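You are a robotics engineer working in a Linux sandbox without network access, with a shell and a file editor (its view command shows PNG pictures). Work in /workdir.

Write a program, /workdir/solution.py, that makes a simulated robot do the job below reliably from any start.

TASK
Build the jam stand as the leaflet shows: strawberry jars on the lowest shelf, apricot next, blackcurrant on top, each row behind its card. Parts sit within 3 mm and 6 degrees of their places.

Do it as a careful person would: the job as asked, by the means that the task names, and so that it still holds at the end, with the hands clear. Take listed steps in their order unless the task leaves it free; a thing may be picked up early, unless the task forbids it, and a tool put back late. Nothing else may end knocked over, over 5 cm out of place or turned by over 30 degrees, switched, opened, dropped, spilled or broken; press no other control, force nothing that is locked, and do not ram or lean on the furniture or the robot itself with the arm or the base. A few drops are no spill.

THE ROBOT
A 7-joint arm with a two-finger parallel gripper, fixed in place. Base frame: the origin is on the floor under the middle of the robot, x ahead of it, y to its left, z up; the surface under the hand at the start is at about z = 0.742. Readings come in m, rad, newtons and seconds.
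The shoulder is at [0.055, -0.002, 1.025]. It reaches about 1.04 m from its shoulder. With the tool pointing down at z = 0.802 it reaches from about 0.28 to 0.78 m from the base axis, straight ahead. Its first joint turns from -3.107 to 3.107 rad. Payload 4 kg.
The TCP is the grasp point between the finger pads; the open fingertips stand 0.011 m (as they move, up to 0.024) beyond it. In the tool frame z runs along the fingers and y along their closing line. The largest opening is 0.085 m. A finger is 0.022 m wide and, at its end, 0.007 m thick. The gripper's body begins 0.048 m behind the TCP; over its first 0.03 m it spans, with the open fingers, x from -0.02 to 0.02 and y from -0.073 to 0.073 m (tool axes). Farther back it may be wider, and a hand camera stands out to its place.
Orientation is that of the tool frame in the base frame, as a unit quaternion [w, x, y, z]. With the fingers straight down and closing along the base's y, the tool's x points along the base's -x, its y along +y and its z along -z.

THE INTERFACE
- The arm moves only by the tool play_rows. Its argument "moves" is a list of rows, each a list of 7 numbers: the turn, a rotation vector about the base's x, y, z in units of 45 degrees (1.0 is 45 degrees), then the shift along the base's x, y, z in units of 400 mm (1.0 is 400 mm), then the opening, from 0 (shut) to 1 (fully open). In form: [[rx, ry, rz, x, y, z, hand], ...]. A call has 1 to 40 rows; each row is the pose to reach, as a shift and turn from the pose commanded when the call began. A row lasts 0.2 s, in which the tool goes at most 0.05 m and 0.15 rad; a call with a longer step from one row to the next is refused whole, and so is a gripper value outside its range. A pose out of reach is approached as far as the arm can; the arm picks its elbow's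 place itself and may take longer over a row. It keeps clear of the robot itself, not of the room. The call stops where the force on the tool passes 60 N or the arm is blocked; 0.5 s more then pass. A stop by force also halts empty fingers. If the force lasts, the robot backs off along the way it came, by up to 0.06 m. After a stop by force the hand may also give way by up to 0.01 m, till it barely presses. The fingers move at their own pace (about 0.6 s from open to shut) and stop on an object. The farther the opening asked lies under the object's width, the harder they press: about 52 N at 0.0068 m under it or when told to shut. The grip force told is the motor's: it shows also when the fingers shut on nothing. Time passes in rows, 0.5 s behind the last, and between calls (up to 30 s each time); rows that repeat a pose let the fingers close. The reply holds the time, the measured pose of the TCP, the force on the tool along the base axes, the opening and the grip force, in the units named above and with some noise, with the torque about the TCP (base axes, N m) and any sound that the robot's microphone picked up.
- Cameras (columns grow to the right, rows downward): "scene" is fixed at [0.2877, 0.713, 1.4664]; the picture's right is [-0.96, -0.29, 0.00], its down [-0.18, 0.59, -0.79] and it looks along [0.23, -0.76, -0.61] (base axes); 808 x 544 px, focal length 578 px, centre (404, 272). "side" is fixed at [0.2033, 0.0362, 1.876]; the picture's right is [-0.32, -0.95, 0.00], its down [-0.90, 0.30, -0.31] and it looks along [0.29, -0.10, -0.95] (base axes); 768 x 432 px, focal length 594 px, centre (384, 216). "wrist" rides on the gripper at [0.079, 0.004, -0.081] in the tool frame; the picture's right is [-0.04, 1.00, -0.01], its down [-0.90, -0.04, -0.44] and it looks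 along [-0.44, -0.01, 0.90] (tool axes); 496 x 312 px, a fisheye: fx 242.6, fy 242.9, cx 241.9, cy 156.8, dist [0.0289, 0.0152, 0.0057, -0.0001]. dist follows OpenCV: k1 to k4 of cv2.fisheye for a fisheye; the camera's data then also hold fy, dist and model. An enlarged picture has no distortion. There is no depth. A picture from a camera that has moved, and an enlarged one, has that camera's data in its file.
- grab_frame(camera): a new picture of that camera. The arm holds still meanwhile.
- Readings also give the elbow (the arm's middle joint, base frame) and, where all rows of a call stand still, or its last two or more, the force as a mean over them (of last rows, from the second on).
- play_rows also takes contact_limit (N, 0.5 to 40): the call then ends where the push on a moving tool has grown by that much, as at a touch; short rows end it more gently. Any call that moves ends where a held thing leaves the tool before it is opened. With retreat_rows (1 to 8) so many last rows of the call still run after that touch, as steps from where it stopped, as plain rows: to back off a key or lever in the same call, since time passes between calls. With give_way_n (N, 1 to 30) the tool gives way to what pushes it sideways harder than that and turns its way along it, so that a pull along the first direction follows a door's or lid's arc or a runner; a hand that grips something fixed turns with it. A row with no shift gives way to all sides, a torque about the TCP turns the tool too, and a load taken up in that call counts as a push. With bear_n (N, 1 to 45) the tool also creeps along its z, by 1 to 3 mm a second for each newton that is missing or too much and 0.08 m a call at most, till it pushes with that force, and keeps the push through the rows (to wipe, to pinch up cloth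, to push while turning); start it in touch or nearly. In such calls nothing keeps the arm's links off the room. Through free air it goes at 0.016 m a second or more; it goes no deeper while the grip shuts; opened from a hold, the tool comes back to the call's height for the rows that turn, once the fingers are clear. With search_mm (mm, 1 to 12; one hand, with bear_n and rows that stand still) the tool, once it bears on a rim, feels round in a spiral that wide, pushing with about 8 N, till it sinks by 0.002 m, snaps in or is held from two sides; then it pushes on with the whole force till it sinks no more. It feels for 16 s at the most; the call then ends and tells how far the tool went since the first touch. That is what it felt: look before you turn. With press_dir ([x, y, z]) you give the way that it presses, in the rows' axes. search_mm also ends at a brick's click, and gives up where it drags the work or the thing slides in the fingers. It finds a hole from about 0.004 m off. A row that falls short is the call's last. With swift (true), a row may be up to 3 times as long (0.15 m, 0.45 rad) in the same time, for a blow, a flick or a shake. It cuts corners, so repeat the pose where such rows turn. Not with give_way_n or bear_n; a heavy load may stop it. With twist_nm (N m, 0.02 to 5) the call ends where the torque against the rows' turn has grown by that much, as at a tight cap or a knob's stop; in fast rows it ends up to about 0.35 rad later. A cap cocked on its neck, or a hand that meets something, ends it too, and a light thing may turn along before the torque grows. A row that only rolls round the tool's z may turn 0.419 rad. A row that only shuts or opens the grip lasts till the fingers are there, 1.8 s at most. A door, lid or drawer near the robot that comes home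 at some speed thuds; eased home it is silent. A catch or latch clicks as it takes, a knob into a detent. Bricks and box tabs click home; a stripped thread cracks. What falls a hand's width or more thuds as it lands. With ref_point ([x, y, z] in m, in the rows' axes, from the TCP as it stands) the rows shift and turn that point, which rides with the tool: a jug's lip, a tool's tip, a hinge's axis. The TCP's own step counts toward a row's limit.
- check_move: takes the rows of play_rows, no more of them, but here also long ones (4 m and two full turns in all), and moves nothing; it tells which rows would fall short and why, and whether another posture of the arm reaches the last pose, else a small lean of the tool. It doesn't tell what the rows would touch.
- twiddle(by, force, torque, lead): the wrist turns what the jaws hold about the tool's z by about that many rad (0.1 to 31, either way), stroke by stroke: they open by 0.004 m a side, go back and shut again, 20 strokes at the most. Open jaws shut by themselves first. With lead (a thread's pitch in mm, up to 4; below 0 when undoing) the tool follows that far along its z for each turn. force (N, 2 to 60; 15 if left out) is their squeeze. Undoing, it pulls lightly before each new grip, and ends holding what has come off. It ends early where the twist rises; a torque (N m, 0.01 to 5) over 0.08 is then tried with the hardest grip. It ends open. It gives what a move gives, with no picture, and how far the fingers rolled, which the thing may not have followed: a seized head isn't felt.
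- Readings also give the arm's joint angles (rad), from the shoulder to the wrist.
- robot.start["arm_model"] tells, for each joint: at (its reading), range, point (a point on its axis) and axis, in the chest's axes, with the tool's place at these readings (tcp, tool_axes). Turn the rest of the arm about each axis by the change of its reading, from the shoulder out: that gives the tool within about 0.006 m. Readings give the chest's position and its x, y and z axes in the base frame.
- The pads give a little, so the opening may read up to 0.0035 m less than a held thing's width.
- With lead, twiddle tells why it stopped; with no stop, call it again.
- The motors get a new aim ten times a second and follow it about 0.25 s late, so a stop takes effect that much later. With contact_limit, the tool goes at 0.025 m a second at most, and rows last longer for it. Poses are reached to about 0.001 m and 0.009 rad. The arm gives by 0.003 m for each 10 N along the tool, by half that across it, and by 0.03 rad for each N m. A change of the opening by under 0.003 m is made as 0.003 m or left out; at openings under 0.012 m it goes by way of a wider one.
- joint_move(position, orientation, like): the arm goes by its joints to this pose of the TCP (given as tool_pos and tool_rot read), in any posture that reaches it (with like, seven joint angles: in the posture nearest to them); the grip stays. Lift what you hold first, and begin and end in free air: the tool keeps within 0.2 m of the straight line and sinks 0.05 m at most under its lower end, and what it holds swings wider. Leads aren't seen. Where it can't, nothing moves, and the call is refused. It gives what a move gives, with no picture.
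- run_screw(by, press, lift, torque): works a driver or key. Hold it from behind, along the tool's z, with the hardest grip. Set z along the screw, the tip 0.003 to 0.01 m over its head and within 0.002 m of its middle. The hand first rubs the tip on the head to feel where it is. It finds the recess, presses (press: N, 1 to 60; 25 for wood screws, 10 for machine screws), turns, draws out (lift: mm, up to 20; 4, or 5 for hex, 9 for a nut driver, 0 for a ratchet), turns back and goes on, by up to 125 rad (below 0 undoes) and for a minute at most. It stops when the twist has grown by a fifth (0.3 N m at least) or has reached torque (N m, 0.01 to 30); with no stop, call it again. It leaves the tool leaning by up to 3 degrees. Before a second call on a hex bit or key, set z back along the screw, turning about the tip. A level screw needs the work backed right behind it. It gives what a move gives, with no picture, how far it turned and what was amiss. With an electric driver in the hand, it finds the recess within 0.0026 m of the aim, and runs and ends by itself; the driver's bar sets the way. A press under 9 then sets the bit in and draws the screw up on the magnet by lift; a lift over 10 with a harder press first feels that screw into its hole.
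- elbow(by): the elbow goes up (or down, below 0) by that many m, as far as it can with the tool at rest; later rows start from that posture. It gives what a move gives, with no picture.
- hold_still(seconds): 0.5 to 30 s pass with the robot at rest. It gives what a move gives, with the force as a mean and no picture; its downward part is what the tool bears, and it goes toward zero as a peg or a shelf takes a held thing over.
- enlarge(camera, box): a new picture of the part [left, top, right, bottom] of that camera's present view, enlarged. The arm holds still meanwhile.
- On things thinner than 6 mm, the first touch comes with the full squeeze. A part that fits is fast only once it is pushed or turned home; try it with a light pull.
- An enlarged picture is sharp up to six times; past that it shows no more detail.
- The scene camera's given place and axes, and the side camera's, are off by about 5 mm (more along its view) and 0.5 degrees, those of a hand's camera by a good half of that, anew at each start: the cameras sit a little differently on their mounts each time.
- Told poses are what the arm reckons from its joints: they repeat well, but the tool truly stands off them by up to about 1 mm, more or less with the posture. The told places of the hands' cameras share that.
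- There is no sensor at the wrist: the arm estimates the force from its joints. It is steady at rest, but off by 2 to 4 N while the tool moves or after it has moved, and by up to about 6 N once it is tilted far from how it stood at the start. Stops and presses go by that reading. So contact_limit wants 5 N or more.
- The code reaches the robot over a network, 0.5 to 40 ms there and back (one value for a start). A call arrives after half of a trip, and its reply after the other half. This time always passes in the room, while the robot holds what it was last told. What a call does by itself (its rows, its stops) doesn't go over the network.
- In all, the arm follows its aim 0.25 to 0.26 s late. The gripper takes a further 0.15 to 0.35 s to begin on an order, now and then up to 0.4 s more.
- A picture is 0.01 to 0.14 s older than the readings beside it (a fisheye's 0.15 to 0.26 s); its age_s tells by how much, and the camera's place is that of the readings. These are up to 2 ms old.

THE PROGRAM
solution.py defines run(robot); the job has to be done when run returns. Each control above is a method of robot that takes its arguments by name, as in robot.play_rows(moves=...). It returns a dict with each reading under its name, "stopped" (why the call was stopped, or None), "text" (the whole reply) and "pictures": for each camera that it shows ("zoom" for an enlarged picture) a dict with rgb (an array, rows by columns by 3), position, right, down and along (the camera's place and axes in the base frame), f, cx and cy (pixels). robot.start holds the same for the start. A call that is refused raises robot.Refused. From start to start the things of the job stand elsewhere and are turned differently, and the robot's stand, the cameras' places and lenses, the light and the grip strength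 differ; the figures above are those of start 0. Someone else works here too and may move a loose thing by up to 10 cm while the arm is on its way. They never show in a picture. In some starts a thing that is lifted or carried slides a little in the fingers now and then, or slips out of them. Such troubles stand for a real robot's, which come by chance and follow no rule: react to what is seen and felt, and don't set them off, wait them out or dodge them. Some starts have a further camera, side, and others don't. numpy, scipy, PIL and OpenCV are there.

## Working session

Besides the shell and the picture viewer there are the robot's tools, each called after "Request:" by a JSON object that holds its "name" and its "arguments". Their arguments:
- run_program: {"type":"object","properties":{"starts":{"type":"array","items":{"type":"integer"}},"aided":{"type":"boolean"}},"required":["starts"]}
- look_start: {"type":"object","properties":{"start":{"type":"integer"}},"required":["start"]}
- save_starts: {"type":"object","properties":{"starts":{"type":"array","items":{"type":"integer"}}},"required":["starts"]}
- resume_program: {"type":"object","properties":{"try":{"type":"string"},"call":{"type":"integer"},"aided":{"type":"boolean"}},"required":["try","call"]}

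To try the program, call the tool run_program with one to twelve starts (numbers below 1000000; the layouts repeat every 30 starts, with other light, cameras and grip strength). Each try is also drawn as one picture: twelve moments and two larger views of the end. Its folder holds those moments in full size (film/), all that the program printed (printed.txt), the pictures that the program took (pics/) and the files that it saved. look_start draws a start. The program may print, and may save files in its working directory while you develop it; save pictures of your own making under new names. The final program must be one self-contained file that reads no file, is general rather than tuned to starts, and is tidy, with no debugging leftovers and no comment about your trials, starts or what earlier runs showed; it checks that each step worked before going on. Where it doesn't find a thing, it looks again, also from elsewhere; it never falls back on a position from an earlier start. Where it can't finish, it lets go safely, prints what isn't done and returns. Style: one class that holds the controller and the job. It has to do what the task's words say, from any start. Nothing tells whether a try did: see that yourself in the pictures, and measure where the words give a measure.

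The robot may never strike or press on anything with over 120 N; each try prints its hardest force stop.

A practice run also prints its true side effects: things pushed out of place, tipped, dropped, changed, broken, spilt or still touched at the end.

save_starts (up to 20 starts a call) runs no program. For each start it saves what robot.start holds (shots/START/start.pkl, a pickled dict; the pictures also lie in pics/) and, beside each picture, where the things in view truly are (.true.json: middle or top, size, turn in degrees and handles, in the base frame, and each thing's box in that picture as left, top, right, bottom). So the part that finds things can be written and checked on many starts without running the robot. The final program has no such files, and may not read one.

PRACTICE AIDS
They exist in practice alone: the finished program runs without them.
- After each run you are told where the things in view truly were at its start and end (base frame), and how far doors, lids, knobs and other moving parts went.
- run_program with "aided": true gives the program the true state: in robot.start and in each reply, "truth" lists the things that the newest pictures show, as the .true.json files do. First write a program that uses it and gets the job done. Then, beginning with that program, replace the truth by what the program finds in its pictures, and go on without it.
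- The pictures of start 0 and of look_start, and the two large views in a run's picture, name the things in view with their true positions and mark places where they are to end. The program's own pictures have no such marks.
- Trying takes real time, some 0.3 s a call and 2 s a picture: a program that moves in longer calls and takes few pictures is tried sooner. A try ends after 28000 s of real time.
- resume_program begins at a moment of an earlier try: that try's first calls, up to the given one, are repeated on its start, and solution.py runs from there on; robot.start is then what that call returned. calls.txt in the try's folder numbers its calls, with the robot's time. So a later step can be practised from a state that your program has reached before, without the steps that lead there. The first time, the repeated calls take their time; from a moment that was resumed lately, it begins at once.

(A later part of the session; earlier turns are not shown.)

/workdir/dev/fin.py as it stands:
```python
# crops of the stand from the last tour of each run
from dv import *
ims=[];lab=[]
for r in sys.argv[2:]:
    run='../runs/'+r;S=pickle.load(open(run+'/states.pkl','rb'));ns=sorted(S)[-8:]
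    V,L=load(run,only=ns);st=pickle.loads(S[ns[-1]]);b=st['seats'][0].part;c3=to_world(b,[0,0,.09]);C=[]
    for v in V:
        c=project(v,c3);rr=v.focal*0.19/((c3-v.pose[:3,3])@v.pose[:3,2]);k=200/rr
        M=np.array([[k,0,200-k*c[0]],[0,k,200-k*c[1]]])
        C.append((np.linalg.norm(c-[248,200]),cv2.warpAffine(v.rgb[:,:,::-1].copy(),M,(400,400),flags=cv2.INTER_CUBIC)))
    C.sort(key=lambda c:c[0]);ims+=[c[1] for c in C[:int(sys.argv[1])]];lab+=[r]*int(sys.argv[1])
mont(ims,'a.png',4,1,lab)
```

Request:
{"name": "run_program", "arguments": {"starts": [2,3,4,5,6,7,8,9], "aided": true}}

```text
start 2: the program ran to its end; ended at 794 s after 499 calls; force stops 0; side effects: none; picture: runs/012_start2/film.png
truly, at the start (base frame, m): jam stand base middle [0.502, -0.14, 0.754], turned 159.0 degrees; stepped side middle [0.245, -0.113, 0.789], turned 170.0 degrees; sign post middle [0.531, -0.343, 0.832], turned -14.0 degrees; stepped side middle [0.317, -0.102, 0.789], turned 161.0 degrees; sign post middle [0.535, -0.396, 0.832], turned -39.0 degrees; jar shelf middle [0.351, 0.242, 0.745], turned -98.0 degrees; flavour card middle [0.522, -0.524, 0.764], turned 95.0 degrees; strawberry jam jar middle [0.376, -0.505, 0.758], turned -91.0 degrees; strawberry jam jar middle [0.308, -0.435, 0.758], turned -82.0 degrees; strawberry jam jar middle [0.354, -0.359, 0.758], turned -158.0 degrees; jar shelf middle [0.418, 0.16, 0.745], turned -99.0 degrees; flavour card middle [0.516, -0.457, 0.764], turned 95.0 degrees; apricot jam jar middle [0.225, -0.393, 0.758], turned -64.0 degrees; apricot jam jar middle [0.25, -0.259, 0.758], turned -111.0 degrees; apricot jam jar middle [0.314, -0.285, 0.758], turned -83.0 degrees; jar shelf middle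 [0.539, 0.136, 0.745], turned -116.0 degrees
truly, at the end (base frame, m): jam stand base middle [0.502, -0.14, 0.754], turned 159.0 degrees; stepped side middle [0.404, -0.093, 0.798], turned 159.0 degrees; sign post middle [0.533, -0.263, 0.835], turned -10.0 degrees; stepped side middle [0.606, -0.171, 0.798], turned 159.0 degrees; sign post middle [0.396, -0.21, 0.835], turned -32.0 degrees; jar shelf middle [0.505, -0.132, 0.814], turned 159.0 degrees; flavour card middle [0.535, -0.051, 0.796], turned -21.0 degrees; strawberry jam jar middle [0.586, -0.101, 0.804], turned -44.0 degrees; strawberry jam jar middle [0.464, -0.056, 0.804], turned -35.0 degrees; strawberry jam jar middle [0.526, -0.078, 0.804], turned -117.0 degrees; jar shelf middle [0.483, -0.191, 0.844], turned 159.0 degrees; flavour card middle [0.513, -0.109, 0.826], turned 159.0 degrees; apricot jam jar middle [0.502, -0.137, 0.833], turned -7.0 degrees; apricot jam jar middle [0.442, -0.114, 0.833], turned -53.0 degrees; apricot jam jar middle [0.564, -0.16, 0.833], turned -33.0 degrees; jar shelf middle [0.527, -0.073, 0.785], turned 159.0 degrees
The jam stand is built.
real 1176 cpu 159

start 3: the program ran to its end; ended at 1779 s after 922 calls; force stops 0; side effects: none; picture: runs/012_start3/film.png
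truly, at the start (base frame, m): jam stand base middle [0.497, 0.185, 0.756], turned -57.0 degrees; stepped side middle [0.316, 0.083, 0.792], turned -148.0 degrees; sign post middle [0.717, 0.074, 0.835], turned -163.0 degrees; stepped side middle [0.361, 0.112, 0.792], turned -143.0 degrees; sign post middle [0.748, 0.031, 0.835], turned 165.0 degrees; jar shelf middle [0.2, 0.296, 0.746], turned -60.0 degrees; flavour card middle [0.823, -0.033, 0.766], turned -54.0 degrees; strawberry jam jar middle [0.547, -0.097, 0.76], turned -60.0 degrees; strawberry jam jar middle [0.705, -0.095, 0.76], turned -10.0 degrees; strawberry jam jar middle [0.633, -0.049, 0.76], turned -70.0 degrees; jar shelf middle [0.252, 0.382, 0.746], turned -54.0 degrees; flavour card middle [0.805, -0.089, 0.766], turned -54.0 degrees; apricot jam jar middle [0.458, -0.076, 0.76], turned -39.0 degrees; apricot jam jar middle [0.665, -0.222, 0.76], turned -48.0 degrees; apricot jam jar middle [0.571, -0.196, 0.76], turned 157.0 degrees; jar shelf middle [0.346, 0.438, 0.746], turned -45.0 degrees
truly, at the end (base frame, m): jam stand base middle [0.497, 0.185, 0.756], turned -57.0 degrees; stepped side middle [0.43, 0.274, 0.8], turned -57.0 degrees; sign post middle [0.545, 0.305, 0.839], turned -76.0 degrees; stepped side middle [0.55, 0.088, 0.8], turned -57.0 degrees; sign post middle [0.79, -0.045, 0.769], turned -143.0 degrees; jar shelf middle [0.544, 0.217, 0.847], turned -57.0 degrees; flavour card middle [0.417, 0.133, 0.799], turned -57.0 degrees; strawberry jam jar middle [0.478, 0.094, 0.806], turned -34.0 degrees; strawberry jam jar middle [0.407, 0.205, 0.806], turned 22.0 degrees; strawberry jam jar middle [0.442, 0.149, 0.806], turned -48.0 degrees; jar shelf middle [0.491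, 0.181, 0.817], turned -57.0 degrees; flavour card middle [0.47, 0.167, 0.829], turned -57.0 degrees; apricot jam jar middle [0.533, 0.128, 0.836], turned 2.0 degrees; apricot jam jar middle [0.461, 0.239, 0.836], turned 1.0 degrees; apricot jam jar middle [0.496, 0.183, 0.836], turned -158.0 degrees; jar shelf middle [0.437, 0.146, 0.787], turned -57.0 degrees
Looking again: the jar is no longer where it was.
Looking again: the post did not go into its place.
Looking again: the post is not in the hand as it should be.
Looking again: the post is not in the hand as it should be.
Looking again: the post is not in the hand as it should be.
Looking again: the post is not in the hand as it should be.
Looking again: the post is not in the hand as it should be.
Looking again: the post is not in the hand as it should be.
Looking again: the post is not in the hand as it should be.
Looking again: the post is not in the hand as it should be.
Looking again: the hand can't get at the post.
Looking again: the hand can't get at the post.
Looking again: the hand can't get at the post.
Looking again: the hand can't get at the post.
Not done: post, sign
real 2584 cpu 549

start 4: the program ran to its end; ended at 1393 s after 820 calls; force stops 0; side effects: none; picture: runs/012_start4/film.png
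truly, at the start (base frame, m): jam stand base middle [0.52, 0.514, 0.752], turned -104.0 degrees; stepped side middle [0.311, 0.328, 0.788], turned -141.0 degrees; sign post middle [0.617, 0.344, 0.831], turned 137.0 degrees; stepped side middle [0.293, 0.237, 0.788], turned -135.0 degrees; sign post middle [0.662, 0.315, 0.831], turned -156.0 degrees; jar shelf middle [0.021, 0.421, 0.742], turned -40.0 degrees; flavour card middle [0.701, 0.262, 0.762], turned 147.0 degrees; strawberry jam jar middle [0.46, 0.156, 0.756], turned -24.0 degrees; strawberry jam jar middle [0.585, 0.001, 0.756], turned -16.0 degrees; strawberry jam jar middle [0.613, 0.228, 0.756], turned -34.0 degrees; jar shelf middle [0.096, 0.488, 0.742], turned -41.0 degrees; flavour card middle [0.756, 0.283, 0.762], turned 147.0 degrees; apricot jam jar middle [0.408, 0.116, 0.756], turned -47.0 degrees; apricot jam jar middle [0.481, 0.086, 0.756], turned -56.0 degrees; apricot jam jar middle [0.639, 0.066, 0.756], turned -33.0 degrees; jar shelf middle [0.251, 0.501, 0.742], turned 144.0 degrees
truly, at the end (base frame, m): jam stand base middle [0.519, 0.513, 0.752], turned -104.0 degrees; stepped side middle [0.538, 0.623, 0.796], turned -104.0 degrees; sign post middle [0.639, 0.561, 0.835], turned 160.0 degrees; stepped side middle [0.484, 0.408, 0.796], turned -104.0 degrees; sign post middle [0.604, 0.415, 0.835], turned -152.0 degrees; jar shelf middle [0.449, 0.531, 0.783], turned -104.0 degrees; flavour card middle [0.425, 0.537, 0.795], turned -104.0 degrees; strawberry jam jar middle [0.44, 0.464, 0.802], turned 65.0 degrees; strawberry jam jar middle [0.454, 0.529, 0.802], turned 38.0 degrees; strawberry jam jar middle [0.47, 0.594, 0.802], turned -1.0 degrees; jar shelf middle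 [0.512, 0.515, 0.813], turned -104.0 degrees; flavour card middle [0.488, 0.521, 0.825], turned -104.0 degrees; apricot jam jar middle [0.533, 0.578, 0.833], turned 5.0 degrees; apricot jam jar middle [0.501, 0.448, 0.833], turned -29.0 degrees; apricot jam jar middle [0.517, 0.513, 0.833], turned 10.0 degrees; jar shelf middle [0.574, 0.5, 0.843], turned -104.0 degrees
Looking again: the side did not go into its place.
Looking again: the side did not go into its place.
Looking again: the side did not go into its place.
Looking again: the side did not go into its place.
Looking again: the side is not in the hand as it should be.
The jam stand is built.
real 1872 cpu 244

start 5: the program ran to its end; ended at 948 s after 596 calls; force stops 0; side effects: none; picture: runs/012_start5/film.png
truly, at the start (base frame, m): jam stand base middle [0.376, 0.415, 0.758], turned 78.0 degrees; stepped side middle [0.209, 0.242, 0.79], turned -124.0 degrees; sign post middle [0.562, 0.355, 0.83], turned -95.0 degrees; stepped side middle [0.326, 0.246, 0.79], turned -112.0 degrees; sign post middle [0.608, 0.342, 0.83], turned -50.0 degrees; jar shelf middle [0.031, 0.41, 0.749], turned -31.0 degrees; flavour card middle [0.655, 0.305, 0.766], turned 164.0 degrees; strawberry jam jar middle [0.388, 0.116, 0.762], turned -26.0 degrees; strawberry jam jar middle [0.642, 0.145, 0.762], turned -21.0 degrees; strawberry jam jar middle [0.471, 0.192, 0.762], turned -43.0 degrees; jar shelf middle [0.068, 0.489, 0.749], turned -31.0 degrees; flavour card middle [0.715, 0.288, 0.766], turned 164.0 degrees; apricot jam jar middle [0.591, 0.204, 0.762], turned -43.0 degrees; apricot jam jar middle [0.485, 0.094, 0.762], turned -68.0 degrees; apricot jam jar middle [0.503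, 0.285, 0.762], turned -8.0 degrees; jar shelf middle [0.123, 0.556, 0.749], turned -24.0 degrees
truly, at the end (base frame, m): jam stand base middle [0.374, 0.414, 0.758], turned 78.0 degrees; stepped side middle [0.402, 0.51, 0.798], turned 78.0 degrees; sign post middle [0.492, 0.318, 0.748], turned -34.0 degrees; stepped side middle [0.361, 0.314, 0.798], turned 78.0 degrees; sign post middle [0.608, 0.342, 0.83], turned -50.0 degrees; jar shelf middle [0.325, 0.424, 0.84], turned 78.0 degrees; flavour card middle [0.459, 0.396, 0.797], turned -102.0 degrees; strawberry jam jar middle [0.444, 0.46, 0.803], turned -4.0 degrees; strawberry jam jar middle [0.419, 0.342, 0.803], turned -39.0 degrees; strawberry jam jar middle [0.433, 0.401, 0.803], turned -26.0 degrees; jar shelf middle [0.381, 0.412, 0.813], turned 78.0 degrees; flavour card middle [0.402, 0.407, 0.824], turned 78.0 degrees; apricot jam jar middle [0.376, 0.413, 0.831], turned -5.0 degrees; apricot jam jar middle [0.363, 0.354, 0.831], turned -24.0 degrees; apricot jam jar middle [0.388, 0.473, 0.831], turned 10.0 degrees; jar shelf middle [0.438, 0.4, 0.786], turned 78.0 degrees
Looking again: the side did not go into its place.
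Looking again: the post did not go into its place.
Looking again: the arm could not get through.
Looking again: the arm could not get through.
Looking again: the arm could not get through.
Looking again: the arm could not get through.
Looking again: the arm could not get through.
Looking again: the arm could not get through.
Looking again: the arm could not get through.
Looking again: the arm could not get through.
Looking again: the arm could not get through.
Looking again: the arm could not get through.
Looking again: the arm could not get through.
Looking again: the arm could not get through.
Not done: post, post, sign
real 1347 cpu 141

start 6: the program ran to its end; ended at 911 s after 498 calls; force stops 0; side effects: none; picture: runs/012_start6/film.png
truly, at the start (base frame, m): jam stand base middle [0.423, 0.58, 0.759], turned 78.0 degrees; stepped side middle [0.251, 0.267, 0.791], turned -130.0 degrees; sign post middle [0.565, 0.499, 0.83], turned -116.0 degrees; stepped side middle [0.304, 0.353, 0.791], turned -157.0 degrees; sign post middle [0.6, 0.466, 0.83], turned 12.0 degrees; jar shelf middle [0.054, 0.42, 0.75], turned -25.0 degrees; flavour card middle [0.677, 0.423, 0.767], turned -43.0 degrees; strawberry jam jar middle [0.617, 0.317, 0.763], turned -44.0 degrees; strawberry jam jar middle [0.463, 0.177, 0.763], turned -2.0 degrees; strawberry jam jar middle [0.515, 0.215, 0.763], turned -26.0 degrees; jar shelf middle [0.057, 0.516, 0.75], turned -27.0 degrees; flavour card middle [0.626, 0.413, 0.767], turned -43.0 degrees; apricot jam jar middle [0.369, 0.204, 0.763], turned -17.0 degrees; apricot jam jar middle [0.445, 0.331, 0.763], turned -34.0 degrees; apricot jam jar middle [0.583, 0.199, 0.763], turned -6.0 degrees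; jar shelf middle [0.086, 0.602, 0.75], turned -20.0 degrees
truly, at the end (base frame, m): jam stand base middle [0.424, 0.581, 0.759], turned 77.0 degrees; stepped side middle [0.238, 0.281, 0.791], turned -130.0 degrees; sign post middle [0.565, 0.499, 0.83], turned -116.0 degrees; stepped side middle [0.41, 0.482, 0.798], turned 77.0 degrees; sign post middle [0.6, 0.466, 0.83], turned 12.0 degrees; jar shelf middle [0.054, 0.42, 0.75], turned -25.0 degrees; flavour card middle [0.677, 0.423, 0.767], turned -43.0 degrees; strawberry jam jar middle [0.617, 0.317, 0.763], turned -44.0 degrees; strawberry jam jar middle [0.463, 0.177, 0.763], turned -2.0 degrees; strawberry jam jar middle [0.515, 0.215, 0.763], turned -26.0 degrees; jar shelf middle [0.057, 0.516, 0.75], turned -27.0 degrees; flavour card middle [0.626, 0.413, 0.767], turned -43.0 degrees; apricot jam jar middle [0.369, 0.204, 0.763], turned -17.0 degrees; apricot jam jar middle [0.445, 0.331, 0.763], turned -34.0 degrees; apricot jam jar middle [0.583, 0.199, 0.763], turned -6.0 degrees; jar shelf middle [0.086, 0.602, 0.75], turned -20.0 degrees
Looking again: the side did not go into its place.
Looking again: the side did not go into its place.
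Looking again: a post was not found.
Looking again: a post was not found.
Looking again: the side did not go into its place.
Looking again: the side did not go into its place.
Looking again: the arm could not get through.
Looking again: the arm could not get through.
Looking again: the arm could not get through.
Looking again: the arm could not get through.
Looking again: the arm could not get through.
Looking again: the arm could not get through.
Looking again: the arm could not get through.
Looking again: the arm could not get through.
Not done: side, shelf, shelf, shelf, strawberry jar, strawberry jar, strawberry jar, apricot jar, apricot jar, apricot jar, blackcurrant jar, blackcurrant jar, blackcurrant jar, strawberry card, apricot card, blackcurrant card, post, post, sign
real 1320 cpu 203

start 7: the program ran to its end; ended at 784 s after 498 calls; force stops 0; side effects: none; picture: runs/012_start7/film.png
truly, at the start (base frame, m): jam stand base middle [0.52, 0.025, 0.76], turned -78.0 degrees; stepped side middle [0.319, 0.073, 0.791], turned -177.0 degrees; sign post middle [0.72, -0.212, 0.829], turned -40.0 degrees; stepped side middle [0.369, -0.002, 0.791], turned 175.0 degrees; sign post middle [0.68, -0.237, 0.829], turned 4.0 degrees; jar shelf middle [0.327, 0.31, 0.751], turned -90.0 degrees; flavour card middle [0.624, -0.247, 0.768], turned -148.0 degrees; strawberry jam jar middle [0.375, -0.255, 0.763], turned -46.0 degrees; strawberry jam jar middle [0.455, -0.275, 0.763], turned -89.0 degrees; strawberry jam jar middle [0.507, -0.346, 0.763], turned -94.0 degrees; jar shelf middle [0.45, 0.303, 0.751], turned -87.0 degrees; flavour card middle [0.62, -0.298, 0.768], turned 32.0 degrees; apricot jam jar middle [0.302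, -0.257, 0.763], turned 118.0 degrees; apricot jam jar middle [0.311, -0.129, 0.763], turned -145.0 degrees; apricot jam jar middle [0.298, -0.059, 0.763], turned -53.0 degrees; jar shelf middle [0.565, 0.285, 0.751], turned -108.0 degrees
truly, at the end (base frame, m): jam stand base middle [0.52, 0.025, 0.76], turned -78.0 degrees; stepped side middle [0.532, -0.071, 0.798], turned -78.0 degrees; sign post middle [0.72, -0.212, 0.829], turned -40.0 degrees; stepped side middle [0.494, 0.118, 0.798], turned -78.0 degrees; sign post middle [0.68, -0.237, 0.829], turned 4.0 degrees; jar shelf middle [0.569, 0.035, 0.839], turned -79.0 degrees; flavour card middle [0.624, -0.247, 0.768], turned -148.0 degrees; strawberry jam jar middle [0.464, 0.013, 0.804], turned -2.0 degrees; strawberry jam jar middle [0.453, 0.07, 0.804], turned -48.0 degrees; strawberry jam jar middle [0.476, -0.043, 0.804], turned -63.0 degrees; jar shelf middle [0.459, 0.012, 0.787], turned -78.0 degrees; flavour card middle [0.62, -0.298, 0.768], turned 32.0 degrees; apricot jam jar middle [0.519, 0.025, 0.83], turned 171.0 degrees; apricot jam jar middle [0.507, 0.082, 0.83], turned -114.0 degrees; apricot jam jar middle [0.531, -0.032, 0.83], turned -31.0 degrees; jar shelf middle [0.514, 0.024, 0.813], turned -79.0 degrees
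Looking again: the card is not in the hand as it should be.
Looking again: the card did not go into its place.
Looking again: the arm could not get through.
Looking again: the arm could not get through.
Looking again: the arm could not get through.
Looking again: the arm could not get through.
Looking again: the arm could not get through.
Looking again: the arm could not get through.
Looking again: the arm could not get through.
Looking again: the arm could not get through.
Looking again: the arm could not get through.
Looking again: the arm could not get through.
Looking again: the arm could not get through.
Looking again: the arm could not get through.
Not done: strawberry card, apricot card, blackcurrant card, post, post, sign
real 1186 cpu 158

start 8: the program ran to its end; ended at 762 s after 458 calls; force stops 0; side effects: none; picture: runs/012_start8/film.png
truly, at the start (base frame, m): jam stand base middle [0.587, -0.182, 0.746], turned -4.0 degrees; stepped side middle [0.316, -0.075, 0.779], turned 179.0 degrees; sign post middle [0.562, -0.355, 0.82], turned -180.0 degrees; stepped side middle [0.372, -0.127, 0.779], turned 169.0 degrees; sign post middle [0.563, -0.405, 0.82], turned -41.0 degrees; jar shelf middle [0.382, 0.155, 0.737], turned 80.0 degrees; flavour card middle [0.542, -0.526, 0.755], turned 91.0 degrees; strawberry jam jar middle [0.316, -0.344, 0.75], turned -114.0 degrees; strawberry jam jar middle [0.32, -0.461, 0.75], turned -62.0 degrees; strawberry jam jar middle [0.451, -0.392, 0.75], turned -102.0 degrees; jar shelf middle [0.479, 0.174, 0.737], turned -96.0 degrees; flavour card middle [0.585, -0.494, 0.755], turned 91.0 degrees; apricot jam jar middle [0.261, -0.425, 0.75], turned 47.0 degrees; apricot jam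 jar middle [0.407, -0.301, 0.75], turned -104.0 degrees; apricot jam jar middle [0.272, -0.23, 0.75], turned -116.0 degrees; jar shelf middle [0.561, 0.188, 0.737], turned -92.0 degrees
truly, at the end (base frame, m): jam stand base middle [0.587, -0.182, 0.746], turned -4.0 degrees; stepped side middle [0.485, -0.182, 0.787], turned -4.0 degrees; sign post middle [0.525, -0.08, 0.823], turned -154.0 degrees; stepped side middle [0.689, -0.198, 0.787], turned -4.0 degrees; sign post middle [0.664, -0.09, 0.823], turned -15.0 degrees; jar shelf middle [0.583, -0.249, 0.775], turned -4.0 degrees; flavour card middle [0.581, -0.271, 0.786], turned -4.0 degrees; strawberry jam jar middle [0.583, -0.243, 0.793], turned -84.0 degrees; strawberry jam jar middle [0.645, -0.249, 0.793], turned -22.0 degrees; strawberry jam jar middle [0.522, -0.239, 0.793], turned -78.0 degrees; jar shelf middle [0.587, -0.19, 0.803], turned -5.0 degrees; flavour card middle [0.585, -0.212, 0.814], turned 176.0 degrees; apricot jam jar middle [0.526, -0.18, 0.821], turned 61.0 degrees; apricot jam jar middle [0.587, -0.184, 0.821], turned -95.0 degrees; apricot jam jar middle [0.649, -0.19, 0.821], turned -42.0 degrees; jar shelf middle [0.592, -0.13, 0.831], turned -4.0 degrees
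The jam stand is built.
real 1173 cpu 158

start 9: the program ran to its end; ended at 874 s after 509 calls; force stops 0; side effects: none; picture: runs/012_start9/film.png
truly, at the start (base frame, m): jam stand base middle [0.375, 0.468, 0.753], turned -33.0 degrees; stepped side middle [0.201, 0.286, 0.786], turned -135.0 degrees; sign post middle [0.598, 0.357, 0.828], turned -5.0 degrees; stepped side middle [0.258, 0.332, 0.786], turned -127.0 degrees; sign post middle [0.62, 0.311, 0.828], turned 171.0 degrees; jar shelf middle [0.064, 0.469, 0.743], turned -46.0 degrees; flavour card middle [0.679, 0.239, 0.762], turned -65.0 degrees; strawberry jam jar middle [0.308, 0.209, 0.757], turned 123.0 degrees; strawberry jam jar middle [0.452, 0.188, 0.757], turned -45.0 degrees; strawberry jam jar middle [0.475, 0.268, 0.757], turned -61.0 degrees; jar shelf middle [0.112, 0.569, 0.743], turned -48.0 degrees; flavour card middle [0.624, 0.249, 0.762], turned 115.0 degrees; apricot jam jar middle [0.485, 0.037, 0.757], turned -15.0 degrees; apricot jam jar middle [0.405, 0.231, 0.757], turned -70.0 degrees; apricot jam jar middle [0.553, 0.082, 0.757], turned -15.0 degrees; jar shelf middle [0.158, 0.661, 0.743], turned -44.0 degrees
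truly, at the end (base frame, m): jam stand base middle [0.375, 0.468, 0.753], turned -33.0 degrees; stepped side middle [0.283, 0.518, 0.795], turned -33.0 degrees; sign post middle [0.489, 0.513, 0.831], turned 9.0 degrees; stepped side middle [0.459, 0.405, 0.795], turned -33.0 degrees; sign post middle [0.37, 0.59, 0.831], turned -69.0 degrees; jar shelf middle [0.372, 0.462, 0.811], turned -33.0 degrees; flavour card middle [0.326, 0.39, 0.793], turned -33.0 degrees; strawberry jam jar middle [0.394, 0.381, 0.8], turned 132.0 degrees; strawberry jam jar middle [0.288, 0.448, 0.8], turned 7.0 degrees; strawberry jam jar middle [0.341, 0.415, 0.8], turned -81.0 degrees; jar shelf middle [0.338, 0.409, 0.782], turned -33.0 degrees; flavour card middle [0.359, 0.443, 0.822], turned 147.0 degrees; apricot jam jar middle [0.428, 0.433, 0.829], turned 38.0 degrees; apricot jam jar middle [0.375, 0.467, 0.829], turned -49.0 degrees; apricot jam jar middle [0.322, 0.502, 0.829], turned 40.0 degrees; jar shelf middle [0.404, 0.512, 0.839], turned -33.0 degrees
Looking again: the jar is no longer where it was.
:
  File "solution.py", line 1354, in run
    try: _run(REC)
         ~~~~^^^^^
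  File "solution.py", line 1320, in run
    JamStand(robot).run()
    ~~~~~~~~~~~~~~~~~~~^^
  File "solution.py", line 1307, in run
    if self.build():
       ~~~~~~~~~~^^
  File "solution.py", line 1301, in build
    self.carry_out(self.choose())
                   ~~~~~~~~~~~^^
  File "solution.py", line 1196, in choose
    best = min(plans, key=lambda plan: plan.cost)
ValueError: min() iterable argument is empty

real 1356 cpu 211
```

```bash
cd /workdir/dev
python3 rep.py 012_start2 012_start8 012_start9 012_start5 012_start7 | uniq -f2 | awk '!(/could not get|stop  *\[|stop \[/ && ++n>8)' | cut -c1-140; grep -B3 -m2 "could not get" ../runs/012_start5/trace.txt | cut -c1-160
```

```text
== 012_start2
   357 card gauge 0.55 0.46 [ 0.02 -0.29 0.03 0.31 0.41 6.05]
   425 post gauge 0.73 0.82 [ 6.5 -0.38 3.67 1.87 80.81 0.52]
   440 post gauge 0.59 0.75 [ -7.73 0.7 0.56 -4.99 -30.77 0.37]
   pokes: [('post', 413, 10)]
== 012_start5
   83 TROUBLE the side did not go into its place
   86 side gauge 0.77 0.9 [ -0.26 0.11 1.89 -6.28 -21.4 2.68]
   188 shelf gauge 0.34 0.85 [ 0.15 -0.19 4.05 1.57 0.47 0.99]
   388 card apricot seat cost 9.13 [-28.09   0.    29.06] pitch 10
   431 card blackcurrant seat cost 9.75 [-30.03   0.    29.06] pitch 10
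   465 post gauge 0.65 0.84 [ -6.35 1.08 -8.1 -8.37 -32.1 -0.36]
   498 TROUBLE the post did not go into its place
   506 post stop [-0.79 1.9 5.65 8.92 8.72 -1.29]
   516 post stop [-0.95 -0.92 5.65 5.22 -2.88 -1.3 ]
   517 post stop [-1.11 -0.85 5.33 3.94 6.66 -1.49]
   518 post stop [-1.2 -0.7 5.5 6.52 3.09 0.1 ]
   520 post stop [-1.51 -0.85 5.13 7.33 2.13 -1.43]
   521 post stop [-0.9 -0.3 5.9 6.8 5.07 0.13]
   522 post stop [-0.9 -0.2 5.8 6.8 5.07 0.13]
   523 post stop [-1.4 -0.5 5.28 6.8 5.07 0.13]
   pokes: [('side', 44, 19), ('post', 451, 27)]
== 012_start7
   39 side gauge 0.56 0.85 [ 2.28 -0.16 5.62 0.71 62.51 -1.29]
   324 card stop stopped in row 4: the held thing left the tool; the commande [ -2
   324 TROUBLE the card is not in the hand as it should be
   352 locate post 1 0.5 [ 1.15 0.06 -0. ]
   352 locate card 1 0.05 [ 7.83 -2.71 282.67]
   352 find again post [ 0.27 0.06 0.12 0.05 -0. 0.03 0.02 0.05 0.11 0.57 0.55 0.41 0.35 0.61 0.53 0.39 0.33 0.42 0.44 0.45 0.38 0.43 0.3
   352 find again card [ 0.05 -0.02 0.33 0.3 0.09 0.09 0.83 0.78 0.3 0.38 0.24 0.31 0.29 0.21 0.3 0.53 0.79 0.22 0.3 0.31 0.31 0.2 0.27 0
   352 card blackcurrant [0. 1. 0.] cost 32.2 [ 0.    0.   21.49] pitch 90
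   372 card blackcurrant seat cost 51.21 [ 0.    0.   21.49] pitch 50
   402 card gauge 0.27 0.89 [ -0.5 -0.61 -2.62 20.12 178.91 -18.57]
   417 TROUBLE the card did not go into its place
   pokes: [('card', 372, 18)]
== 012_start8
   305 card strawberry seat cost 9.25 [-28.88   0.    29.88] pitch 1
   348 card apricot seat cost 12.01 [26.89  0.   29.88] pitch 10
   pokes: [('card', 348, 3)]
== 012_start9
   247 locate jar 1 0.05 [ 14.24 21.4 -200.08]
   247 TROUBLE the jar is no longer where it was
   274 locate jar 1 0.06 [ 20.18 3.7 -297.97]
   274 find again jar [ 0. -0.03 0.09 0.15 0.77 0.71 0.2 0.54 0.19 0.16 0.21 0.22 0.58 0.71 0.46 0.34 0.41 0.37 0.32 0.22 0.29 0.29 0.22 
   370 card gauge 0.45 0.69 [-2.58 0.03 5.84 -0.24 34.06 0.31]
   509 locate jar 1 0.33 [-0.33 -0.49 -0. ]
   509 find again jar [ 0.53 0.32 0.56 0.22 0. -0.06 0.37 0.21 0.18 0.26 0.09 0.28 0.2 0.35 0.35 0.25 0.14 0.23 0.18 0.32 0.25 0.4 0.43 0
   pokes: [('card', 358, 18)]
[526 868s]   stop  [-0.9  -0.8   5.5  -1.85 -0.73 -4.46]
[528 870s]   stop  [-0.95 -0.08  5.1  -5.3  -8.48 -0.77]
[529 872s]   stop  [-1.2  -0.1   5.5  -4.16 -5.89 -0.  ]
[529 872s] TROUBLE the arm could not get through
--
[532 875s]   stop  [-0.9  -1.    5.9   0.72 -1.87  0.01]
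[534 877s]   stop  [-1.25  0.02  4.8  -4.88 -4.03 -2.63]
[535 878s]   stop  [-1.1  -1.2   5.8   1.44 -3.73  0.01]
[535 878s] TROUBLE the arm could not get through
```

```bash
cd /workdir/dev && wc -l p*.py && cat p3_motion.py
```

```text
  280 p1_geometry.py
  289 p2_vision.py
  275 p3_motion.py
  253 p4_see.py
  223 p5_job.py
 1320 total


# -------------------------------------------------------------------------------- the kit

KIT = {"shelf": 3, "side": 2, "rack": 1, "sign": 1, "jar": 9}
IN_RACK = [("post", (-95, 0, 5)), ("post", (-45, 0, 5)),
           ("card", (44, 22, 11)), ("card", (12, -22, 11)), ("card", (76, -22, 11))]
FLAVOURS = ("strawberry", "apricot", "blackcurrant")
ROUND = ("jar", "post")
LEVEL = np.array([5 * MM, 5 * MM, 0, 0, 0, 0.05])
SPINS = [turn(angle * Z) for angle in np.radians(np.arange(0, 360, 15))]
SYMMETRIES = {"side": SPINS[:1], "shelf": SPINS[:1], "jar": SPINS, "card": SPINS[::12],
              "post": SPINS, "sign": SPINS[::12]}
# Quarter turns that lay a part on its other faces.
FACES = {"side": [Y, -Y], "shelf": [X, -X, 2 * X], "jar": [X], "card": [X], "post": [X], "sign": [X]}
# Patches that have the flavour's colour, and patches that are paler than the part's other end.
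COLOURED = {"jar": [rod(0, 0, 12, 39.5, 39.6), rod(0, 0, 19.3, 34, 36)],
            "card": [box(-24, 24, -0.5, 0.5, 27.9, 28), box(-24, 24, -1.95, 1.95, 13, 26)]}
PALE = {"jar": [rod(0, 0, 19.8, 8, 10)], "card": [box(-18, 18, -1.95, 1.95, 18, 21)],
        "sign": [rod(x, 0, 3, 41.9, 42) for x in (-70, 70)]}
# Where the pads may take a part: closing axis, width, place, and how much worse that is.
PINCHES = {
    "side": [(X, 15, (0, 19, 48), 0), (X, 15, (0, 38, 58), 0.6), (X, 15, (0, 0, 48), 1),
             (X, 15, (0, 42, 72), 1.2), (X, 15, (0, 58, 74), 2.5), (Y, 60, (0, 60, 76), 12)],
    "shelf": [*((Y, 58.2, (x, 0, z), abs(x) / 20 + (z - 15) / 3)
                for x in range(-90, 91, 15) for z in (15, 19)),
              *((Z, 14, (x, 0, 7), 12) for x in (-90, 90))],
    "jar": [(Y, 39.6, (0, 0, 31), 0), (Y, 39.6, (0, 0, 37), 0.7), (Y, 39.6, (0, 0, 16), 3)],
    "card": [*((Y, 3.8, (x, 0, z), abs(abs(x) - 27) / 4 + (z - 27) / 6)
               for x in (-31, -29, -27, -25, 0, 25, 27, 29, 31) for z in (27, 30)),
             (X, 55.8, (0, 0, 23), 30)],
    "post": [(Y, 12, (0, 0, 100), 0), (Y, 12, (0, 0, 132), 0.8), (Y, 12, (0, 0, 150), 1.5)],
    "sign": [*((Y, 21.6, (x, 0, 30), abs(x) / 20) for x in range(-50, 51, 25)),
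             *((Z, 42, (x, 0, 21), 12) for x in (-25, 25))],
}
PAD = 12 * MM


def holds(part):
    """Ways to hold a part as it lies, best first: the width, and the pads and tool in its frame."""
    flips = SPINS[:1] if part.kind in ROUND and upright(part.pose) else SPINS[::12]
    options = [(cost + abs(pitch) / 25 + (pitch / 35) ** 2, axis, width, place, pitch, flip)
               for axis, width, place, cost in PINCHES[part.kind] if abs(part.pose[2, :3] @ axis) < 0.8
               for pitch in range(-50, 51, 10) for flip in flips]
    points = skin(part)
    for cost, axis, width, place, pitch, flip in sorted(options, key=lambda option: option[0]):
        axis, width, pads = part.pose[:3, :3] @ axis, width * MM * part.size, np.array(place) * MM * part.size
        tool = (shift(*apply(part.pose, pads)) @ turn((heading(axis) - np.pi / 2) * Z)
                @ turn(np.arcsin(axis[2]) * X) @ flip @ turn(np.radians(pitch) * Y)
                @ DOWN @ shift(z=PAD - fingertip(width)))
        sunk = points[:, 2].min() + 0.5 * MM - hand_points(tool, width)[:, 2].min()
        tool = shift(z=max(sunk, 0)) @ tool
        if distance(hand(tool, width + 6 * MM), points) > 2 * MM:
            yield SimpleNamespace(cost=cost, width=width, pads=pads, grasp=inverse(part.pose) @ tool,
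                                  hidden=part.kind == "card" and apply(inverse(tool), middle(part))[0] < 0)


def upright(pose):
    return pose[2, 2] > 0.995


def hand(tool, opening):
    return SimpleNamespace(shape=hand_shape(opening), pose=tool, size=1)


def hand_points(tool, opening):
    return apply(tool, hand_skin(round(opening, 4)))


@functools.cache
def hand_skin(opening):
    shape = hand_shape(opening)
    return np.r_[block_edges(shape[[0, 1, 5, 6]], 8 * MM), block_edges(shape, 25 * MM)][:, 0]


def clearance(tool, opening, scene, load=None):
    """How near the hand and its load come to the parts, up to 40 mm."""
    bodies = [(hand(tool, opening), hand_points(tool, opening))] + ([(load, skin(load))] if load else [])
    least = 40 * MM
    for (body, points), part in itertools.product(bodies, scene):
        centre, radius = middle(part), extent(part)
        if distance(body, centre[None]) < radius + least:
            near = points[np.linalg.norm(points - centre, axis=1) < radius + least]
            least = min(least, distance(part, near), distance(body, skin(part)))
    return least


class Trouble(Exception):
    """A step did not work."""


class JamStand:
    """The controller and the job."""

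    FULL_OPENING = 0.085
    ROUNDS = 14

    def __init__(self, robot):
        self.robot = robot
        self.read(robot.start)
        self.aim = self.tool.copy()
        self.grip = self.FULL_OPENING
        arm = robot.start["arm_model"]
        points = np.array([*arm["point"], arm["tcp"]]) + robot.start["chest position"]
        self.shoulder = np.r_[points[0, :2], points[1, 2]]
        self.links = np.linalg.norm(np.diff(points[1::2], axis=0), axis=1)
        self.table, self.size = 0.742, 1.0
        self.mount, self.brackets = np.eye(4), []
        self.scene, self.lost, self.seats, self.spots = [], [], [], []
        self.load = None

    # ------------------------------------------------------------------------- the arm

    def read(self, reply):
        w, x, y, z = reply["tool_rot"]
        self.tool = motion(np.r_[reply["tool_pos"], Rotation.from_quat([x, y, z, w]).as_rotvec()])
        self.opening = reply["grip_width"]
        self.joints = np.array(reply["joint angles"])
        self.force = np.array(reply["contact_force"])
        self.stopped = reply["stopped"]

    def play(self, poses, **options):
        """Runs through the poses, one row each. True if nothing stopped the arm."""
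        for first in range(0, len(poses), 40):
            batch = poses[first:first + 40]
            steps = [difference(self.aim, pose) for pose in batch]
            rows = [np.r_[s[3:] / (np.pi / 4), s[:3] / 0.4, self.grip / self.FULL_OPENING].tolist()
                    for s in steps]
            self.read(self.robot.play_rows(moves=rows, **options))
            if not self.stopped:
                self.aim = batch[-1]
            elif "row's line" in self.stopped:
                self.aim = min(self.line(batch, 0.2 * MM),
                               key=lambda pose: np.linalg.norm((pose - self.tool)[:3, 3]))
            else:
                self.aim = self.tool
            if self.stopped or not self.is_at(self.aim, 4 * MM):
                say('  stop', (self.stopped or '')[:60], difference(batch[-1], self.tool) * 1000)  # DEV
                return False
        return True

    def is_at(self, pose, tolerance):
        return abs(difference(pose, self.tool) * np.repeat([1, 0.1], 3)).max() < tolerance

    def line(self, poses, pace):
        """Rows that lead straight through the poses, by about pace each."""
        rows = []
        for start, end in itertools.pairwise([self.aim, *poses]):
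            step = difference(start, end)
            count = int(max(np.linalg.norm(step[:3]) / pace, np.linalg.norm(step[3:]) / 0.1)) + 1
            rows += [nudged(start, step * (k + 1) / count) for k in range(count)]
        return rows

    def slide(self, *poses):
        return self.play(self.line(poses, 14 * MM))

    def creep(self, *poses, pace=5 * MM):
        """Goes slowly through the poses. False if the tool touched something."""
        return self.play(self.line(poses, pace), contact_limit=7)

        self.grip = float(np.clip(opening, 0, self.FULL_OPENING))
        self.play([self.aim])

    def settle(self):
        self.read(self.robot.hold_still(seconds=0.5))

    def trim(self, pose, point):
        """Takes out the tool's error at a point, as far as the arm's 1 mm and half-degree steps can."""
        lever, steps = apply(inverse(pose), point), np.repeat([MM, np.radians(0.5)], 3)
        for _ in range(2):
            self.settle()
            error = difference(np.eye(4), inverse(self.tool) @ pose)
            spin = np.fix(error / steps + 0.35 * np.sign(error))[3:] * steps[3:]
            move = (error[:3] + np.cross(error[3:] - spin, lever)) / MM
            say('  trim', error / steps, move)  # DEV
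            if abs(move * [1, 1, 0.5]).max() < 0.65 and not spin.any():
                break
            self.creep(self.aim @ motion(np.r_[np.rint(move) * MM, spin]))

    def posture(self, pose):
        """The arm at this pose with its elbow up: stretch, wrist bend and roll."""
        upper, fore, hand = self.links
        wrist = pose[:3, 3] - hand * pose[:3, 2] - self.shoulder
        stretch = np.linalg.norm(wrist)
        dip = np.arccos(np.clip((fore ** 2 + stretch ** 2 - upper ** 2) / (2 * fore * stretch), -1, 1))
        forearm = turn(unit(np.cross(Z, wrist)) * dip)[:3, :3] @ unit(wrist)
        bend = swing(forearm, pose[:3, 2])
        return SimpleNamespace(stretch=stretch, radius=np.hypot(*wrist[:2]), bend=np.linalg.norm(bend),
                               roll=np.arctan2(bend @ pose[:3, 0], -bend @ pose[:3, 1]))

    def strain(self, pose):
        """0 for an easy pose, 1 at the end of the arm's reach."""
        arm = self.posture(pose)
        return max(0, (arm.stretch - 0.69) / 0.04, (0.27 - arm.stretch) / 0.025, (0.2 - arm.radius) / 0.04,
                   (arm.bend - 1.75) / 0.2, (0.45 - arm.bend) / 0.25, (abs(arm.roll) - 2.45) / 0.35)

    def polar(self, pose):
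        """A pose as bearing, radius, height, two leans and roll about the robot's column."""
        offset = pose[:3, 3] - self.shoulder
        facing = turn(-heading(offset) * Z) @ pose
        lean = swing(-Z, facing[:3, 2])
        roll = heading((turn(-lean) @ facing)[:3, 0])
        joint = self.posture(pose).roll
        return np.r_[heading(offset), np.hypot(*offset[:2]), pose[2, 3], lean[:2],
                     joint + wrap(roll - joint)]

    def from_polar(self, bearing, radius, height, lean_x=0.0, lean_y=0.0, roll=0.0):
        return (shift(*self.shoulder[:2], height) @ turn(bearing * Z) @ shift(radius)
                @ turn([lean_x, lean_y, 0]) @ turn((roll + np.pi) * Z) @ DOWN)

    def arc(self, stations):
        """Rows through polar stations, eased in and out."""
        dense = np.vstack([np.linspace(a, b, 12) for a, b in itertools.pairwise(stations)])
        poses = [self.from_polar(*station) for station in dense]
        steps = np.array([difference(a, b) for a, b in itertools.pairwise(poses)])
        cost = np.maximum(np.linalg.norm(steps[:, :3], axis=1) / 0.044,
                          np.linalg.norm(steps[:, 3:], axis=1) / 0.135)
        along = np.r_[0, np.cumsum(cost + 1e-9)]
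        speed = np.r_[0.5, np.ones(int(along[-1])), 0.5, 0.15]
        marks = np.cumsum(speed) / speed.sum() * along[-1]
        return [self.from_polar(*(np.interp(mark, along, column) for column in dense.T))
                for mark in marks]

    def raised(self, station, height):
        """The station at least that high, drawn in as far as the arm's reach asks."""
        station = np.r_[station[:2], max(station[2], height), station[3:]]
        while self.posture(self.from_polar(*station)).stretch > 0.731 and station[1] > 0.3:
            station[1] -= 3 * MM
        return station

    def above(self, pose, height):
        return self.from_polar(*self.raised(self.polar(pose), pose[2, 3] + height))

    def room(self, pose):
        """How near the hand at this pose, with what it holds, comes to anything."""
        if not self.load:
            return clearance(pose, self.grip, self.scene)
        part = self.load.part
        return clearance(pose, self.load.hold.width, without(self.scene, [part]),
                         changed(part, pose=pose @ self.load.held))

    def route(self, pose):
        """The lowest way to the pose that keeps the hand and its load well clear of everything."""
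        start, end = self.polar(self.aim), self.polar(pose)
        wanted = min(30 * MM, self.room(self.aim) - MM, self.room(pose) - MM)
        options = []
        for height in min(start[2], end[2]) + np.arange(0, 0.34, 0.02):
            rows = self.arc([start, self.raised(start, height), self.raised(end, height), end])
            spare = np.inf
            for row in rows:
                away = min(np.linalg.norm(difference(row, stop) * [1, 1, 0, 0.1, 0.1, 0.1])
                           for stop in (self.aim, pose))
                spare = min(spare, self.room(row) - min(30 * MM, wanted + away / 2))
                if spare < -25 * MM:
                    break
            if spare >= 0:
                return rows
            options.append((spare + height / 100, rows))
        return max(options, key=lambda option: option[0])[1]

    def travel(self, pose):
        for attempt in range(2):
            if attempt or abs(self.joints[2]) > 0.8:
                self.read(self.robot.elbow(by=0.4))
            arrived = self.play(self.route(pose))
            self.check_load()
            if arrived:
                return
            self.slide(self.above(self.tool, 40 * MM))
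        raise Trouble("the arm could not get through")

    def check_load(self):
        if self.load and not -3 * MM < self.opening - self.load.hold.width < 3 * MM:
            raise Trouble(f"the {self.load.part.kind} is not in the hand as it should be")
```

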